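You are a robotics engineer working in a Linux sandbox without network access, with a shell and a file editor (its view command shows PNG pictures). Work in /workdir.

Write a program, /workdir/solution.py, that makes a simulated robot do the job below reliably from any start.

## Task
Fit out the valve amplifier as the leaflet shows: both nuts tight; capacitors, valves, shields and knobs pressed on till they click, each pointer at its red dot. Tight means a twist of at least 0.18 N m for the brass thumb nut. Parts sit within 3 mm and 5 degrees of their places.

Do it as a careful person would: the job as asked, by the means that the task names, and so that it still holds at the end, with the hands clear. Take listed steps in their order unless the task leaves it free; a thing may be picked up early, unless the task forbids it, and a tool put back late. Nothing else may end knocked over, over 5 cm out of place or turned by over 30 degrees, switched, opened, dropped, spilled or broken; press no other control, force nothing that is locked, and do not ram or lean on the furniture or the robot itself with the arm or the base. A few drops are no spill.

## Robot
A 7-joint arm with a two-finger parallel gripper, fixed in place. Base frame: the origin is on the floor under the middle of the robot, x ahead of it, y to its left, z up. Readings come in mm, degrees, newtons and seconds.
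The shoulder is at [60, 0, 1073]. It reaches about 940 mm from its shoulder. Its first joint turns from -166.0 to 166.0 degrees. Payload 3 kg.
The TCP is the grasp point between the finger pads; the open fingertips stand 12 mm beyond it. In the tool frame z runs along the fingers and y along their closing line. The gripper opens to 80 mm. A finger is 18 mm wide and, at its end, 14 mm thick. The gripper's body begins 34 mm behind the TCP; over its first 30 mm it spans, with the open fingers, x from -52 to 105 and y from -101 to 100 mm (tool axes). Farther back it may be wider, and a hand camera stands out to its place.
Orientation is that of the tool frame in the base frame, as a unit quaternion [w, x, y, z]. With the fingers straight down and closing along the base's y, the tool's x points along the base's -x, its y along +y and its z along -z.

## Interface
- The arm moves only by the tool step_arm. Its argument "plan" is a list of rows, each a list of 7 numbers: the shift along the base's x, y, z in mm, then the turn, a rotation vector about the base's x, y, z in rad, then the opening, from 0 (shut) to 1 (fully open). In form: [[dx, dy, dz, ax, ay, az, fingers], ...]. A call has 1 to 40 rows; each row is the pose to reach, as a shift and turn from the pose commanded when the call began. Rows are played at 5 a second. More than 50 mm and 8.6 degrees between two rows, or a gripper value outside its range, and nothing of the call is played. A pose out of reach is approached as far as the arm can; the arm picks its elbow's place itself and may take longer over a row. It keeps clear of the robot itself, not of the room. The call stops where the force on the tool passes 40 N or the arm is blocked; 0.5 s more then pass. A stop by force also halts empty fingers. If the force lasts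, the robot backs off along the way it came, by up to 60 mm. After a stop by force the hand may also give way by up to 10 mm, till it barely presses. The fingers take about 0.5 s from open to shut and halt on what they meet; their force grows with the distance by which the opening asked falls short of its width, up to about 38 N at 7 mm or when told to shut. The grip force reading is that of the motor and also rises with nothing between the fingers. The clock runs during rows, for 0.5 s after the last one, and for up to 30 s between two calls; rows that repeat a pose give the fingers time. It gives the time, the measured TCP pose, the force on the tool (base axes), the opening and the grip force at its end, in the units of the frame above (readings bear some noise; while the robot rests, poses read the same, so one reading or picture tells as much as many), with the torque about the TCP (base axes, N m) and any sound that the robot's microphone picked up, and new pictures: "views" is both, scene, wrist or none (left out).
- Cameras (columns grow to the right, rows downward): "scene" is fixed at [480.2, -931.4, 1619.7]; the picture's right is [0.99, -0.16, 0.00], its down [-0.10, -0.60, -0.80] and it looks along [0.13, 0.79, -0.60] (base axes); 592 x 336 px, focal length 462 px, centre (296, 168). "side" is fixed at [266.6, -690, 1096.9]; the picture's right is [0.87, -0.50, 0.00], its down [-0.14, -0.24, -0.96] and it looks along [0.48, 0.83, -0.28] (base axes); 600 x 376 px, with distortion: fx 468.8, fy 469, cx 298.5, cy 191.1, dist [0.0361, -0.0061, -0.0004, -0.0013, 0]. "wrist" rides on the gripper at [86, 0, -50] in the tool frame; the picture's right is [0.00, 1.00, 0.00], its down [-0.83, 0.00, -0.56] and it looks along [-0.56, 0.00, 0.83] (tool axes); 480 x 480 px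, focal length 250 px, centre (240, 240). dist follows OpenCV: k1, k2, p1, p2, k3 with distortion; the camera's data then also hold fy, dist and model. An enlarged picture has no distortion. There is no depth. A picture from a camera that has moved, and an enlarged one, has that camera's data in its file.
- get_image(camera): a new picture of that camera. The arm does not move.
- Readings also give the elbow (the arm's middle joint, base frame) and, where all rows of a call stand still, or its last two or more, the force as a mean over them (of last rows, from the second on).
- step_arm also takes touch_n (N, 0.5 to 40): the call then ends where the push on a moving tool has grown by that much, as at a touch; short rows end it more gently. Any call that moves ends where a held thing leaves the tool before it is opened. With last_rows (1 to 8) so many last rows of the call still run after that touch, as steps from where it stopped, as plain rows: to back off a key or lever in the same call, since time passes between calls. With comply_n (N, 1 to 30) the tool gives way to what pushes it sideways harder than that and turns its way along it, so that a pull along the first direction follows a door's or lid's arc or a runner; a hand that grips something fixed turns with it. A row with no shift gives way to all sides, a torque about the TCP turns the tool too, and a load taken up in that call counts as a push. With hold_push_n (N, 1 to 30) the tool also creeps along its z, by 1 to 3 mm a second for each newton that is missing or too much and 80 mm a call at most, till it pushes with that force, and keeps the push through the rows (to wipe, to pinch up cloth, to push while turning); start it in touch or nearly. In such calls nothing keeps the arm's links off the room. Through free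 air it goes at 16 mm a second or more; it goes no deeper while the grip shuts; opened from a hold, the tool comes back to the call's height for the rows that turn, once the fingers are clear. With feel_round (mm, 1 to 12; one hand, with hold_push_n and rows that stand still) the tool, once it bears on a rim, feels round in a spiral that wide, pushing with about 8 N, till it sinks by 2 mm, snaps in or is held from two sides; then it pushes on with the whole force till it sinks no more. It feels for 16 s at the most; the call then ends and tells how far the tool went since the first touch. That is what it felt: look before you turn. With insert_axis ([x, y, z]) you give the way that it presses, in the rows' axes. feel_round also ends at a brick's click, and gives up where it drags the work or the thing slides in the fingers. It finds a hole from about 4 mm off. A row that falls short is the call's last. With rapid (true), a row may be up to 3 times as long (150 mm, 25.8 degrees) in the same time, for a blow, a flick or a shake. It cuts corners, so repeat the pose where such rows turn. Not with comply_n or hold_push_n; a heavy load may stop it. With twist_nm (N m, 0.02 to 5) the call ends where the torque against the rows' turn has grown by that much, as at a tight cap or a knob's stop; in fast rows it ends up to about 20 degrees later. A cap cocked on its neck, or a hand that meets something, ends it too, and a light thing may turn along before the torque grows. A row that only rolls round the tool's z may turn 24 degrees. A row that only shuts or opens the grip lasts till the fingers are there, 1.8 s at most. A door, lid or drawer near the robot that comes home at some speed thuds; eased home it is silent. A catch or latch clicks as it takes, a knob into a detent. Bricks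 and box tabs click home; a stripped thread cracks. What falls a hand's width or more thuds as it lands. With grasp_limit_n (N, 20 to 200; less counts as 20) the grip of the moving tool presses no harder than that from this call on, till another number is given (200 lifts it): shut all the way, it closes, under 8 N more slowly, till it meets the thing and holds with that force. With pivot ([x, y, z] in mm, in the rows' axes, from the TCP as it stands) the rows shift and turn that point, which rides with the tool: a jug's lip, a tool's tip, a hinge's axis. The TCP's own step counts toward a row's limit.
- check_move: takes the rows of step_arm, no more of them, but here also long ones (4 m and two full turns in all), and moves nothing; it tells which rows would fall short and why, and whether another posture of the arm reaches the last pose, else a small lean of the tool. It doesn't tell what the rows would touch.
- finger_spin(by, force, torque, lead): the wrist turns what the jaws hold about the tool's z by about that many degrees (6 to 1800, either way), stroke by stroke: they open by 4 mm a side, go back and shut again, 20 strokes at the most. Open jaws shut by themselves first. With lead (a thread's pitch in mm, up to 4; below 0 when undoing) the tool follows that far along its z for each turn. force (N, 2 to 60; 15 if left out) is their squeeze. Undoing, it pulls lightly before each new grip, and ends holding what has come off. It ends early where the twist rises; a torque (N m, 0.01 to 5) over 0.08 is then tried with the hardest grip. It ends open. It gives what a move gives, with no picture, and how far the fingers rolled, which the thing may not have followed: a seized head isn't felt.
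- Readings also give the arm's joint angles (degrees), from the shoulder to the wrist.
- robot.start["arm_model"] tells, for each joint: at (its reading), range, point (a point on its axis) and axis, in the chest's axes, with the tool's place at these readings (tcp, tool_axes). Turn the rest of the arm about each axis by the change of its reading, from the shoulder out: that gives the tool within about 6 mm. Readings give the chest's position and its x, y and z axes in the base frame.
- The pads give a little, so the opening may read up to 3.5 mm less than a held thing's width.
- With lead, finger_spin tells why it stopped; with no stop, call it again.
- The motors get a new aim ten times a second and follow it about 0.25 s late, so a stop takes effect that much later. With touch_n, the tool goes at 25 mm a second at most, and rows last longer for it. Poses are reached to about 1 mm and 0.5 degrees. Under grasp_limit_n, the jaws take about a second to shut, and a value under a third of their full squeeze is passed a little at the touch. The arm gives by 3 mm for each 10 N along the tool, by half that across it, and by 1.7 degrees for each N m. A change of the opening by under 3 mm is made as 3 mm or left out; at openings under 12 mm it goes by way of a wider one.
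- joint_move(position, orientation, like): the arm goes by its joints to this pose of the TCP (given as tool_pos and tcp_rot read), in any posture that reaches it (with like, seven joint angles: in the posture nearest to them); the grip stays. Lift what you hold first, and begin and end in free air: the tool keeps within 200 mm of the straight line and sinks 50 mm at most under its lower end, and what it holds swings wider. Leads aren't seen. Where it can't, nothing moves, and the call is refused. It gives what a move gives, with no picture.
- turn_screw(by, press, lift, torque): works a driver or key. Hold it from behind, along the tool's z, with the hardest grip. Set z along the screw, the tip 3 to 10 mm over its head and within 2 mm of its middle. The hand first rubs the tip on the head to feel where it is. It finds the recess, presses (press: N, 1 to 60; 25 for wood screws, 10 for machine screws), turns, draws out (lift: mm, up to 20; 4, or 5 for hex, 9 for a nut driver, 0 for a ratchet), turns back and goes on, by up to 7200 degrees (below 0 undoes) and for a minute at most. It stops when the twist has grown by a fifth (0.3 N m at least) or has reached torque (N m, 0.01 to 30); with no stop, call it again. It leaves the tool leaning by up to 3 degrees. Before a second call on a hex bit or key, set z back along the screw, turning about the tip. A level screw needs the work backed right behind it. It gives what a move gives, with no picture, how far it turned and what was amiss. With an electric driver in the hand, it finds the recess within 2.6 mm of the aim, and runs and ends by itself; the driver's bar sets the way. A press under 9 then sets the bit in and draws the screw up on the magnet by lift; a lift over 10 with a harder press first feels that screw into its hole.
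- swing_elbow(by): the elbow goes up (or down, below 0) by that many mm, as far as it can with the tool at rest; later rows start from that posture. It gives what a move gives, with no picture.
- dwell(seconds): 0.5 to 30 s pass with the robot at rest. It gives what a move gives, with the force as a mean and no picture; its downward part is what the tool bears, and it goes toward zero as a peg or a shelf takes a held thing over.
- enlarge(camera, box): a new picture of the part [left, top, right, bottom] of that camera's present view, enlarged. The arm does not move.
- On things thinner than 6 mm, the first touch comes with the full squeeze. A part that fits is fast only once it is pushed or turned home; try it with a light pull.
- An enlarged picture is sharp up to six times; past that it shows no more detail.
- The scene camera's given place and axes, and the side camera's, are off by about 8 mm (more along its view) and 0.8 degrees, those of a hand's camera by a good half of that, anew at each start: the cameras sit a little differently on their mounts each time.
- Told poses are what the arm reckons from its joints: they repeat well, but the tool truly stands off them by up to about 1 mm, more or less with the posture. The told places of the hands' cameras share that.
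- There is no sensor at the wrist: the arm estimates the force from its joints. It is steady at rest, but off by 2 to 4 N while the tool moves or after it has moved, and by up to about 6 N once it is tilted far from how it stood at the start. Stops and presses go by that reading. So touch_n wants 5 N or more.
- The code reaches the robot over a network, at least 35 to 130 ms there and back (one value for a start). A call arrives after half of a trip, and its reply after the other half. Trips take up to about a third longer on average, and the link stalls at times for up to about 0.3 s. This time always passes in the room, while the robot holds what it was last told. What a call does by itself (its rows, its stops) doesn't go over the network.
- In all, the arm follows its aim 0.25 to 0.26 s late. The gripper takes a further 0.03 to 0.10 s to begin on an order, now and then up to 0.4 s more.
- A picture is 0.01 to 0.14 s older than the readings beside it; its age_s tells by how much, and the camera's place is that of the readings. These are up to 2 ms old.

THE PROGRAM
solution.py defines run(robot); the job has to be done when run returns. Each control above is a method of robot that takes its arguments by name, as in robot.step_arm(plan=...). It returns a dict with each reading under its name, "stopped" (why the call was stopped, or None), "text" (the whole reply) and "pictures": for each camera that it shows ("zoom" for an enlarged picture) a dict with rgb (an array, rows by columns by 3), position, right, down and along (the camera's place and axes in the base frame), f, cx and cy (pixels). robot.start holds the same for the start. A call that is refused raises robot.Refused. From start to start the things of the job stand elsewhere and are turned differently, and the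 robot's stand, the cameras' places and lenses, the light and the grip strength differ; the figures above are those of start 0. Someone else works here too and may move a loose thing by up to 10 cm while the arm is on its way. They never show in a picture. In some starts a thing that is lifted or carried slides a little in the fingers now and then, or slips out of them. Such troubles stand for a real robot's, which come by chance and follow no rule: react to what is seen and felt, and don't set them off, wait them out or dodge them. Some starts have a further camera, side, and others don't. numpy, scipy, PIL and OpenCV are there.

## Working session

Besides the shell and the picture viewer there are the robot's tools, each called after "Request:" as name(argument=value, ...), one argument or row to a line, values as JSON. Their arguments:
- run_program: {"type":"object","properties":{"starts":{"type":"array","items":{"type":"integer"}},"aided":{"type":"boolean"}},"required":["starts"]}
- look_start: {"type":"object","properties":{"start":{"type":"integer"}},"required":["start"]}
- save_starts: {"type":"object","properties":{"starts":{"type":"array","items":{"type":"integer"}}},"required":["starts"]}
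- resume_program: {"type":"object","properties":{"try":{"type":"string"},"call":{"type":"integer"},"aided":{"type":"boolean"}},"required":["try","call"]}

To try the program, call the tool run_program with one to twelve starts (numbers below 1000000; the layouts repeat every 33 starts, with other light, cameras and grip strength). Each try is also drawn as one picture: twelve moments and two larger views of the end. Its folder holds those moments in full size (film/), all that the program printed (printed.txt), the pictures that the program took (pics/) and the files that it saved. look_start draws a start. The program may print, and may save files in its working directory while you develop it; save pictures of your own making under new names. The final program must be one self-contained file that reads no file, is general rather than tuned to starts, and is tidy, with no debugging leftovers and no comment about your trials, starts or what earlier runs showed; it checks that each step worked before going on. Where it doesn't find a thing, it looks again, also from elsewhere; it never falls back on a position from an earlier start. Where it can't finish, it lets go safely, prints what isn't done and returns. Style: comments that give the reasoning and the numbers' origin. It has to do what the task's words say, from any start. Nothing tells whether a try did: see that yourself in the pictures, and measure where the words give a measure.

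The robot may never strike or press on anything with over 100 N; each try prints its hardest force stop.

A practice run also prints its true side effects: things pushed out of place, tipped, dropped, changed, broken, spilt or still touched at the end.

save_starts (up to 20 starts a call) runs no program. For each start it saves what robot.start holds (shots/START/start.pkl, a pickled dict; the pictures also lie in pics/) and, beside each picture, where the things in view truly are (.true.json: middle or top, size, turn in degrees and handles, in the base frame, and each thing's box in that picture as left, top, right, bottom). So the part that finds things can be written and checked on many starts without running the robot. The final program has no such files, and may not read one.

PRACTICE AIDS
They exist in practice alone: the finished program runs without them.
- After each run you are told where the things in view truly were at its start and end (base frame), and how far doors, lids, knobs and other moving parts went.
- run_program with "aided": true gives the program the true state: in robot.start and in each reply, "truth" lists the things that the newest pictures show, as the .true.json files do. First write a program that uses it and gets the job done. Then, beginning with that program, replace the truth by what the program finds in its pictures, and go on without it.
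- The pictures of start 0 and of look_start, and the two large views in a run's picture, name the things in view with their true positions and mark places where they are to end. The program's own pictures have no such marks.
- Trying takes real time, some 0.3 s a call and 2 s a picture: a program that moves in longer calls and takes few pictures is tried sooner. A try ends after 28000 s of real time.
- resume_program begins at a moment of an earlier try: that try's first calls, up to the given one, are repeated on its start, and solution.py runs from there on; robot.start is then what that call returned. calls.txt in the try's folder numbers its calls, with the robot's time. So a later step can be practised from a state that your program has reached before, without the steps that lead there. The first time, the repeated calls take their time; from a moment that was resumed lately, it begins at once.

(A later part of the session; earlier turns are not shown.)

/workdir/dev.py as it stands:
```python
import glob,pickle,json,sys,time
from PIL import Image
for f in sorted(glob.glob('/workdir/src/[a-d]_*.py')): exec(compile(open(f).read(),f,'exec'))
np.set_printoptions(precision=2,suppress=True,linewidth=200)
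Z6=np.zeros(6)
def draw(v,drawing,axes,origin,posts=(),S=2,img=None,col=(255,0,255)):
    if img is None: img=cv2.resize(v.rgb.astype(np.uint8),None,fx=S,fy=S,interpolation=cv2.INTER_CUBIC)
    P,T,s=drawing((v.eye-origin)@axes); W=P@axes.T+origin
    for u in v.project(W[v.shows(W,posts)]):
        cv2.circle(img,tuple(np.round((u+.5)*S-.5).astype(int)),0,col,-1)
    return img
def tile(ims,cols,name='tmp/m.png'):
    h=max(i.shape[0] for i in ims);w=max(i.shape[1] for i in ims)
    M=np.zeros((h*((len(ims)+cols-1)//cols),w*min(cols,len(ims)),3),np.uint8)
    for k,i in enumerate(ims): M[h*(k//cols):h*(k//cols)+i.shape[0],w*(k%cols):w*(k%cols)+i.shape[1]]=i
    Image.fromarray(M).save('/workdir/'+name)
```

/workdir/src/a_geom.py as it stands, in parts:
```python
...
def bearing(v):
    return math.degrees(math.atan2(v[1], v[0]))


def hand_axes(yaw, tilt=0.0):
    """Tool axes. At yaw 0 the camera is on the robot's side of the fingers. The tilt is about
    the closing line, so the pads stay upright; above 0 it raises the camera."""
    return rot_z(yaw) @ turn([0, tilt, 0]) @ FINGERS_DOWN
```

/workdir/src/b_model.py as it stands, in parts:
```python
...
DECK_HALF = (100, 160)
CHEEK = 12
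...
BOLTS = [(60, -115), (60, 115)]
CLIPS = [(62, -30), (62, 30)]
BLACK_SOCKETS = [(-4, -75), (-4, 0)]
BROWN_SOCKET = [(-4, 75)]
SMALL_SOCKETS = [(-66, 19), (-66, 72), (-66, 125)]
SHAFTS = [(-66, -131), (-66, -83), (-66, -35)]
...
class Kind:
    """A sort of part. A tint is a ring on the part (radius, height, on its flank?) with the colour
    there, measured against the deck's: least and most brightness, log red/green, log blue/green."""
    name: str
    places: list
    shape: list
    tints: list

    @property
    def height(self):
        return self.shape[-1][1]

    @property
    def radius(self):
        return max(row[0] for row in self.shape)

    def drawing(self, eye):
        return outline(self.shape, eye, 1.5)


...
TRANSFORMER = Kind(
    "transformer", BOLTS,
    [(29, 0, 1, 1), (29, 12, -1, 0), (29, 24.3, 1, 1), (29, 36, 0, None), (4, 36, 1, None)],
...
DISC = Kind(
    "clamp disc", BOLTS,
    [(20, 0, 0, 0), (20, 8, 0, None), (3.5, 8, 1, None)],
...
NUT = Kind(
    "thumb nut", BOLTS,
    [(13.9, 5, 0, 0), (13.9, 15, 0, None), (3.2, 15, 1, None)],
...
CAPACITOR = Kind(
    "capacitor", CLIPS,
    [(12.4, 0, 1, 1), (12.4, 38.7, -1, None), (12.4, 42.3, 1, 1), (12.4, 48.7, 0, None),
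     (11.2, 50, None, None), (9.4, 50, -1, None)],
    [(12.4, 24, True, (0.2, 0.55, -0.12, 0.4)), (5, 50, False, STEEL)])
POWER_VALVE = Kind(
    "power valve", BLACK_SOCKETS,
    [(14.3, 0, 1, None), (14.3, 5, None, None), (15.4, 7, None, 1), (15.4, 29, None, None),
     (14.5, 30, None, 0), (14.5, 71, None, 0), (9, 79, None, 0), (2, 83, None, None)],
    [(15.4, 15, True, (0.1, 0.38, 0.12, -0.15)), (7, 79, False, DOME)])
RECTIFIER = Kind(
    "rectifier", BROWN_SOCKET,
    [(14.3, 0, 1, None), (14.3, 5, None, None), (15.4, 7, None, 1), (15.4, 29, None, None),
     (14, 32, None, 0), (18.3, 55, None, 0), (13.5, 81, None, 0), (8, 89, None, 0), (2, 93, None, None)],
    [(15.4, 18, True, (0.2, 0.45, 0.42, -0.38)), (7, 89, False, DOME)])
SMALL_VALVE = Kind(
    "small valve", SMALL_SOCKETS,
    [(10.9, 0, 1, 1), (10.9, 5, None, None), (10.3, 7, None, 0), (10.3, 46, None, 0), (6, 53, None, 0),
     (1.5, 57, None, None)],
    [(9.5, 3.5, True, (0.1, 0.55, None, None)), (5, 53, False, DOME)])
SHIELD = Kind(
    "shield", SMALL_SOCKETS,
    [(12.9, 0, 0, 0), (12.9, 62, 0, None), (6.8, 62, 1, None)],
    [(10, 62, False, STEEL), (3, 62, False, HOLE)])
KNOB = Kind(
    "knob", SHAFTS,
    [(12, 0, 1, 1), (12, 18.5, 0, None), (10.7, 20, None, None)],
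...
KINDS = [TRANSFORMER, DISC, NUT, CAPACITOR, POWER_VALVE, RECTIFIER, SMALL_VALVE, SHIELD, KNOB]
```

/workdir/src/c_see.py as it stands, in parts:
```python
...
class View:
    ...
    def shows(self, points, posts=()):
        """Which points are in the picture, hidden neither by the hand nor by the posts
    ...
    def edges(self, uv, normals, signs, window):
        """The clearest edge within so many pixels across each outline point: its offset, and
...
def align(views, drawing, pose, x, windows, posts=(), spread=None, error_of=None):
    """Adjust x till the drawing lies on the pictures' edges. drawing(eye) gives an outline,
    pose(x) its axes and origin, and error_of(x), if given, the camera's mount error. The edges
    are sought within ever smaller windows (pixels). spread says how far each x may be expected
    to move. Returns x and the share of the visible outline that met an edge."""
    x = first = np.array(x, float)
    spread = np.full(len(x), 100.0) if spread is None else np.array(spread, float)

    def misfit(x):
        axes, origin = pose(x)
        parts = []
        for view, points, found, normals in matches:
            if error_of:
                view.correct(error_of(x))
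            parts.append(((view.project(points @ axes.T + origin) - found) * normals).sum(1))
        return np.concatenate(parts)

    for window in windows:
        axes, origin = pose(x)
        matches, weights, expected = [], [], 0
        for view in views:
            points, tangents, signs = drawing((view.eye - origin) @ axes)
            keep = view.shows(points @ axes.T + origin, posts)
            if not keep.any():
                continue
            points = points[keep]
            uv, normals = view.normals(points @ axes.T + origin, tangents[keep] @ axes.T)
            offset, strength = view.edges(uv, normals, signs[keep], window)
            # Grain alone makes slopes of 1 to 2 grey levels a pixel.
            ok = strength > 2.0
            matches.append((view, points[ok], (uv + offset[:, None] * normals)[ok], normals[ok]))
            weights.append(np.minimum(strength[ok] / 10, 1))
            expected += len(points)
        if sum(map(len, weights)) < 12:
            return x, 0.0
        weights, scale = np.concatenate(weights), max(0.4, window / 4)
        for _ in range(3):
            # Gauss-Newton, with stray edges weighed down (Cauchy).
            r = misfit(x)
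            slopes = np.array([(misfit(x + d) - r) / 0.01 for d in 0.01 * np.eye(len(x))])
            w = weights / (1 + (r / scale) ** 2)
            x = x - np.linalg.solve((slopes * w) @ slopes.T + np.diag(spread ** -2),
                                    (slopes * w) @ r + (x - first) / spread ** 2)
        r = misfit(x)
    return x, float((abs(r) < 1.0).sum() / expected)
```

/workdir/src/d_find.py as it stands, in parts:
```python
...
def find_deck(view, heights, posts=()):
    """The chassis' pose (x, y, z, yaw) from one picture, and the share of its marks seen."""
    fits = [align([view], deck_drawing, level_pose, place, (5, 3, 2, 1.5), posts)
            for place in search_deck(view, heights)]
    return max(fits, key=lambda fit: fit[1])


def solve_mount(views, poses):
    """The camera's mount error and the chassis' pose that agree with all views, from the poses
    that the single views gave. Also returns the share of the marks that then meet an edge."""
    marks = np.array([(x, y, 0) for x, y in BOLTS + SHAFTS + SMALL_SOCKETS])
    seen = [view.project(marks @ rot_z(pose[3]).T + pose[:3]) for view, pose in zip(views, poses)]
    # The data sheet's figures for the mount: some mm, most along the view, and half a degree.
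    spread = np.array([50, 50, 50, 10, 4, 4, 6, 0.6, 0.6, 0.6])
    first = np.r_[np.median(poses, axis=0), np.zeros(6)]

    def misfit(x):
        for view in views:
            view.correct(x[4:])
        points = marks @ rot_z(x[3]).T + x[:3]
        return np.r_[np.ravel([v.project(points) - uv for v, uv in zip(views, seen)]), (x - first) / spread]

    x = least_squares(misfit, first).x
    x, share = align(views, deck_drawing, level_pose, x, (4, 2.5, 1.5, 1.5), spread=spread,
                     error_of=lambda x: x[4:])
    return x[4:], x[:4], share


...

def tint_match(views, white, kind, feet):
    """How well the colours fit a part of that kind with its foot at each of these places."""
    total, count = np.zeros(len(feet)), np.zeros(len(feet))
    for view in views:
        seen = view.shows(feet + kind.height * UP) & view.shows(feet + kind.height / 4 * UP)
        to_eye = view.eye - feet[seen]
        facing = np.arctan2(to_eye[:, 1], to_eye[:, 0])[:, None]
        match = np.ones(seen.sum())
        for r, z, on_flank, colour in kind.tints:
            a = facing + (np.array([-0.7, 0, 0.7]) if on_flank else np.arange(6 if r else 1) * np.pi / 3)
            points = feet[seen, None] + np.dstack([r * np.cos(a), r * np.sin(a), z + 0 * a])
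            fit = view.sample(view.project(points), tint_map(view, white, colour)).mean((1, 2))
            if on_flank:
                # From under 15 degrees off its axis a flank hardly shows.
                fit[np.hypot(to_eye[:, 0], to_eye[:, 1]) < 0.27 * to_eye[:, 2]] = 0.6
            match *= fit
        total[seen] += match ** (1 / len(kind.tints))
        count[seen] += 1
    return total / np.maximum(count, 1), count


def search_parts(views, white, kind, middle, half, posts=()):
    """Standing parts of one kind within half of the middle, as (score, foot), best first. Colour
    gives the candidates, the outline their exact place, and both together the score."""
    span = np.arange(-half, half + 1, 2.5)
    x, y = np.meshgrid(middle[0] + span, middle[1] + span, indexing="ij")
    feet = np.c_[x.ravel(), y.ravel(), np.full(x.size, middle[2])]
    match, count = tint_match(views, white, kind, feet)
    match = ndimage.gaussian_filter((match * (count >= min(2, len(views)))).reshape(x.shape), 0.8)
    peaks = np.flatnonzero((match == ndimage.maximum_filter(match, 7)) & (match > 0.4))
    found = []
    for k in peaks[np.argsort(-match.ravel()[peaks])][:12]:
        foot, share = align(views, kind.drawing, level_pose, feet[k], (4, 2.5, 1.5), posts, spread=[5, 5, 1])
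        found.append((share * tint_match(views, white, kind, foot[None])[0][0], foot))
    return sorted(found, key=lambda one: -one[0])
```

```bash
cd /workdir; python3 - <<'E'
s=open('src/c_see.py').read()
s=s.replace('''    are sought within ever smaller windows (pixels). spread says how far each x may be expected
    to move. Returns x and the share of the visible outline that met an edge."""''','''    are sought within ever smaller windows (mm). spread says how far each x may be expected to
    move. Returns x and the share of the visible outline that met an edge."""''')
s=s.replace('''        matches, weights, expected = [], [], 0
''','''        matches, weights, sizes, expected = [], [], [], 0
''')
s=s.replace('''            offset, strength = view.edges(uv, normals, signs[keep], window)
''','''            pixel = np.median((points @ axes.T + origin - view.eye) @ view.axes[:, 2]) / view.f
            offset, strength = view.edges(uv, normals, signs[keep], max(1.5, round(2 * window / pixel) / 2))
''')
s=s.replace('''            expected += len(points)
''','''            sizes.append(np.full(ok.sum(), pixel))
            expected += len(points)
''')
s=s.replace('''        weights, scale = np.concatenate(weights), max(0.4, window / 4)
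''','''        weights, sizes = np.concatenate(weights), np.concatenate(sizes)
        scale = np.maximum(0.4, window / sizes / 4)
''')
s=s.replace('''(abs(r) < 1.0).sum()''','''(abs(r) < np.maximum(1.0, 0.4 / sizes)).sum()''')
open('src/c_see.py','w').write(s)
s=open('src/d_find.py').read()
s=s.replace('(5, 3, 2, 1.5), posts','(7, 4, 2, 1), posts').replace('(4, 2.5, 1.5, 1.5), spread','(4, 2, 1, 1), spread').replace('(4, 2.5, 1.5), posts','(5, 3, 1.5, 1), posts')
s=s.replace('def tint_match(views, white, kind, feet):','def tint_match(views, white, kind, feet, posts):')
s=s.replace('seen = view.shows(feet + kind.height * UP) & view.shows(feet + kind.height / 4 * UP)','seen = view.shows(feet + kind.height * UP, posts) & view.shows(feet + kind.height / 4 * UP)')
s=s.replace('''    match, count = tint_match(views, white, kind, feet)
    match = ndimage.gaussian_filter((match * (count >= min(2, len(views)))).reshape(x.shape), 0.8)
''','''    match = tint_match(views, white, kind, feet, posts)
    for px, py, _, _, radius in posts:
        match[np.hypot(feet[:, 0] - px, feet[:, 1] - py) < radius + kind.radius - 6] = 0
    match = ndimage.gaussian_filter(match.reshape(x.shape), 0.8)
''')
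s=s.replace('foot[None])[0][0]','foot[None], posts)[0]').replace('[:12]','[:16]')
s=s.replace('''    return total / np.maximum(count, 1), count
''','''    # What only one of several pictures shows is less sure.
    return total / np.maximum(count, min(len(views), 1.3))
''')
open('src/d_find.py','w').write(s)
s=open('src/b_model.py').read()
s=s.replace('''    shape: list
    tints: list
''','''    seat: float
    entry: float
    grip: float
    shape: list
    tints: list
''')
s=s.replace('''    """A sort of part. A tint is''','''    """A sort of part. seat and entry are the heights of its foot over the deck when it is home and
    when it first meets its fitting; grip is the height of the TCP over its foot.
    A tint is''')
for a,b in (('"transformer", BOLTS,','0, 57, 28'),('"clamp disc", BOLTS,','36, 57, 13.5'),('"thumb nut", BOLTS,','44, 57, 15'),('"capacitor", CLIPS,','0.5, 12, 46'),('"power valve", BLACK_SOCKETS,','1.5, 10, 62'),('"rectifier", BROWN_SOCKET,','1.5, 10, 61'),('"small valve", SMALL_SOCKETS,','1.5, 8, 40'),('"shield", SMALL_SOCKETS,','0, 58.5, 55'),('"knob", SHAFTS,','3.5, 17, 20')):
    s=s.replace(a,a+' '+b+',')
s+='''

@dataclass(eq=False)
class Part:
    kind: Kind
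    foot: np.ndarray

    @property
    def post(self):
        return (*self.foot, self.foot[2] + self.kind.height, self.kind.radius + 1)

    def surface(self):
        return shape_surface(self.kind.shape) + self.foot


def shape_surface(shape):
    """Points all over a turned shape, some 3 mm apart."""
    rings = []
    for (r0, z0, *_), (r1, z1, *_) in zip(shape, [*shape[1:], (0, shape[-1][1])]):
        for t in np.arange(0, 1, 3 / max(3, math.hypot(r1 - r0, z1 - z0))):
            r, z = r0 + t * (r1 - r0), z0 + t * (z1 - z0)
            a = np.linspace(0, 2 * np.pi, max(4, int(2 * r)), endpoint=False)
            rings.append(np.c_[r * np.cos(a), r * np.sin(a), z + 0 * a])
    return np.concatenate(rings)


def chassis_surface():
    """Points over the bare chassis: deck, cheeks (3 mm proud of it) and fittings."""
    x, y = np.meshgrid(np.linspace(-1, 1, 41) * DECK_HALF[0], np.linspace(-1, 1, 69) * (DECK_HALF[1] + CHEEK))
    points = [np.c_[x.ravel(), y.ravel(), 3.0 * (abs(y.ravel()) > DECK_HALF[1])]]
    for places, radius, height in ((BOLTS, 3, 57), (CLIPS, 15, 12), (BLACK_SOCKETS + BROWN_SOCKET, 16.5, 10),
                                   (SMALL_SOCKETS, 11, 8), (SHAFTS, 3, 17)):
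        points += [shape_surface([(radius, 0), (radius, height)]) + [*place, 0] for place in places]
    return np.concatenate(points)
'''
open('src/b_model.py','w').write(s)
E
cat > src/e_hand.py <<'E'


# ---------------------------------------------------------------------------------------------
# The hand: what room it needs and where it reaches.
# ---------------------------------------------------------------------------------------------

# Boxes in tool axes (least and most x, y, z), from the data sheet and pictures of the hand.
HAND_BODY = [
    (-19, 19, -101, 101, -45, -34), (-24, 24, -101, 101, -75, -45), (-30, 30, -101, 101, -100, -75),
    (-46, 46, -46, 46, -200, -85),     # wrist
    (-52, -30, -16, 16, -100, -45),    # connector
    (76, 109, -13, 13, -85, -50),      # camera
    (20, 80, -6, 6, -98, -72),         # its bracket
]
# A finger from its tip up: half width, thickness, least and most z.
FINGER = [(9, 15, -6, 12), (10, 21, -15, -6), (11, 27, -34, -15)]
SHOULDER = np.array([60.0, 0.0, 1073.0])


def clearance(points, tcp, axes, gap):
    """The least distance from the hand to the points, counted up to 25 mm."""
    local = (points - tcp) @ axes
    local[:, 1] = abs(local[:, 1])
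    least = 25.0
    for box in HAND_BODY + [(-w, w, gap / 2, gap / 2 + t, z0, z1) for w, t, z0, z1 in FINGER]:
        out = np.maximum(np.array(box[0::2]) - local, local - np.array(box[1::2]))
        out = out[out.max(1) < least]
        if len(out):
            least = min(least, (np.linalg.norm(np.maximum(out, 0), axis=1) + np.minimum(out.max(1), 0)).min())
    return least


def spare_reach(tcp, axes):
    """How much farther the arm could stretch. From the arm's model: the wrist's centre lies 207 mm
    behind the TCP and 88 mm off the tool's axis, and upper arm and forearm make 719 mm; the last
    11 mm of that are left unused, as the arm holds its pose badly when nearly straight."""
    to_wrist = tcp - 207 * axes[:, 2] - SHOULDER
    along = to_wrist @ axes[:, 2]
    across = np.linalg.norm(to_wrist - along * axes[:, 2])
    return 708 - math.hypot(along, across - 88)


def yaws_for(tcp, step=10):
    """The hand's yaws that the last joint allows there. It reads about the TCP's bearing less the
    yaw, and turns from -209 to 119; 20 degrees are spared at each end."""
    return bearing(tcp - SHOULDER) + np.arange(-95, 190, step)
E
sed -i 's/\[a-d\]_/[a-e]_/' dev.py
cat > t7.py <<'E'
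exec(open('/workdir/dev.py').read()); exec(open('tmp/shapes.py').read())
def rack(cx,cy):
    P=[Part(SHIELD,np.array([cx-102,cy+y,745.])) for y in(-72,0,72)]+[Part(SMALL_VALVE,np.array([cx-34,cy+y,745.])) for y in(-72,0,72)]
    P+=[Part(POWER_VALVE,np.array([cx+34,cy+y,745.])) for y in(-72,0)]+[Part(RECTIFIER,np.array([cx+34,cy+72,745.]))]+[Part(CAPACITOR,np.array([cx+102,cy+y,745.])) for y in(-72,72)]
    return P
def table(pts,tcp,gap,tilts=range(-30,31,5),reach=True):
    pts=pts[np.linalg.norm(pts-tcp,axis=1)<170]; out=[]
    for t in tilts:
        c=[(clearance(pts,tcp,hand_axes(y,t),gap),y) for y in yaws_for(tcp,5) if spare_reach(tcp,hand_axes(y,t))>0 or not reach]
        if c: b=max(c); out.append(f'{t}:{b[0]:.0f}@{b[1]:.0f}')
    return ' '.join(out)
for cx,cy in((700,430),(650,480),(600,530),(650,430)):
  for pull in(0,30,45,60,75):
    P=rack(cx-pull,cy); t=P[-1]
    print(cx,cy,pull,table(np.concatenate([p.surface() for p in P[:-1]]),t.foot+[0,0,46],37))
P=rack(700,430); print('pinch',clearance(np.concatenate([p.surface() for p in P]),np.array([700-141,430+36,759.]),hand_axes(90),22))
D=np.array([650,100,792.]); F=[Part(k,D+[*p,k.seat]) for k in KINDS for p in k.places]
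for i,p in enumerate(F):
    pts=np.concatenate([chassis_surface()+D]+[q.surface() for q in F[:i]])
    pts=pts[(np.hypot(*(pts-p.foot)[:,:2].T)>p.kind.radius+1)|(pts[:,2]<p.foot[2]+.1)]
    print(p.kind.name,table(pts,p.foot+[0,0,p.kind.grip],2*p.kind.radius+10,(-20,-15,-10,0,10,15,20)))
E
python3 t7.py
```

```text
700 430 0 
700 430 30 -30:0@25 30:-2@210
700 430 45 -30:3@16 -25:7@21 25:2@211 30:-3@211
700 430 60 -30:3@16 -25:7@16 -20:11@21 20:4@211 25:2@211 30:-2@206
700 430 75 -30:3@17 -25:8@17 -20:11@22 -15:12@22 15:6@217 20:5@212 25:1@212 30:-1@207
650 480 0 
650 480 30 -30:3@15 -25:-7@35 25:-0@215 30:-2@210
650 480 45 -30:3@15 -25:7@20 -20:0@30 20:3@210 25:2@210 30:-2@210
650 480 60 -30:3@16 -25:7@16 -20:11@21 20:4@211 25:2@211 30:-2@206
650 480 75 -30:3@17 -25:8@17 -20:11@22 -15:11@22 15:7@217 20:5@212 25:1@212 30:-2@207
600 530 0 
600 530 30 -30:3@15 -25:5@25 25:2@210 30:-2@210
600 530 45 -30:3@15 -25:7@20 -20:9@25 20:4@215 25:2@210 30:-2@210
600 530 60 -30:3@16 -25:7@16 -20:11@21 -15:-5@36 15:7@216 20:4@211 25:2@211 30:-3@206
600 530 75 -30:3@17 -25:7@17 -20:11@22 -15:11@22 15:7@217 20:5@212 25:1@212 30:-2@207
650 430 0 -30:3@16 -25:7@16 25:2@211 30:-3@206
650 430 30 -30:3@17 -25:8@17 -20:11@22 -15:12@22 15:6@217 20:5@212 25:1@212 30:-1@207
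650 430 45 -30:3@18 -25:8@18 -20:10@23 -15:12@23 -10:11@23 10:10@218 15:7@213 20:5@213 25:1@213 30:-1@208
650 430 60 -30:3@18 -25:7@18 -20:10@23 -15:12@23 -10:12@23 -5:13@28 5:14@218 10:10@218 15:7@213 20:5@213 25:0@213 30:-1@208
650 430 75 -30:3@14 -25:7@19 -20:10@19 -15:11@24 -10:13@24 -5:13@24 5:14@219 10:9@219 15:8@214 20:4@214 25:1@209 30:-2@209
pinch -0.8745447967247131
transformer -20:14@-86 -15:14@94 -10:15@94 0:16@129 10:15@-86 15:14@-86 20:14@94
transformer -20:14@93 -15:14@98 -10:15@83 0:16@93 10:15@93 15:14@93 20:14@98
clamp disc -20:-0@149 -15:0@159 -10:0@149 0:2@174 10:0@149 15:0@159 20:-0@149
clamp disc -20:-0@93 -15:0@83 -10:0@93 0:2@158 10:0@93 15:0@83 20:-0@93
thumb nut -20:1@9 -15:1@149 -10:2@149 0:3@174 10:2@149 15:1@149 20:1@9
thumb nut -20:1@153 -15:1@193 -10:2@148 0:3@158 10:2@148 15:1@103 20:1@63
capacitor -20:20@-24 -15:21@126 -10:21@-24 0:23@96 10:21@156 15:21@126 20:20@96
capacitor -20:20@-49 -15:21@-54 -10:21@96 0:23@96 10:21@96 15:21@-54 20:20@-84
power valve -20:25@187 -15:25@187 -10:25@187 0:25@187 10:25@187 15:25@187 20:25@187
power valve -20:25@-65 -15:25@-35 -10:25@-85 0:25@140 10:25@45 15:25@40 20:25@40
rectifier -20:22@57 -15:25@57 -10:25@62 0:25@72 10:25@72 15:25@72 20:25@77
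small valve -20:23@3 -15:23@3 -10:19@-12 0:15@188 10:22@188 15:23@183 20:23@183
small valve -20:16@-47 -15:16@-47 -10:16@-42 0:11@-37 10:16@138 15:16@133 20:16@133
small valve -20:25@-67 -15:25@-67 -10:25@-72 0:21@103 10:25@108 15:25@113 20:25@113
shield -20:10@178 -15:10@-27 -10:10@178 0:10@178 10:10@178 15:10@153 20:10@178
shield -20:14@-47 -15:14@-47 -10:15@-47 0:13@138 10:15@133 15:14@133 20:14@133
shield -20:25@-72 -15:25@-72 -10:25@-72 0:25@108 10:25@108 15:25@108 20:25@103
knob -20:9@62 -15:10@97 -10:10@67 0:12@92 10:10@-83 15:10@-83 20:9@-88
knob -20:9@67 -15:10@62 -10:10@47 0:9@47 10:4@42 15:0@37 20:-2@187
knob -20:4@32 -15:5@32 -10:1@32 0:-2@87 10:-1@-83 15:-2@-78 20:-3@192
```

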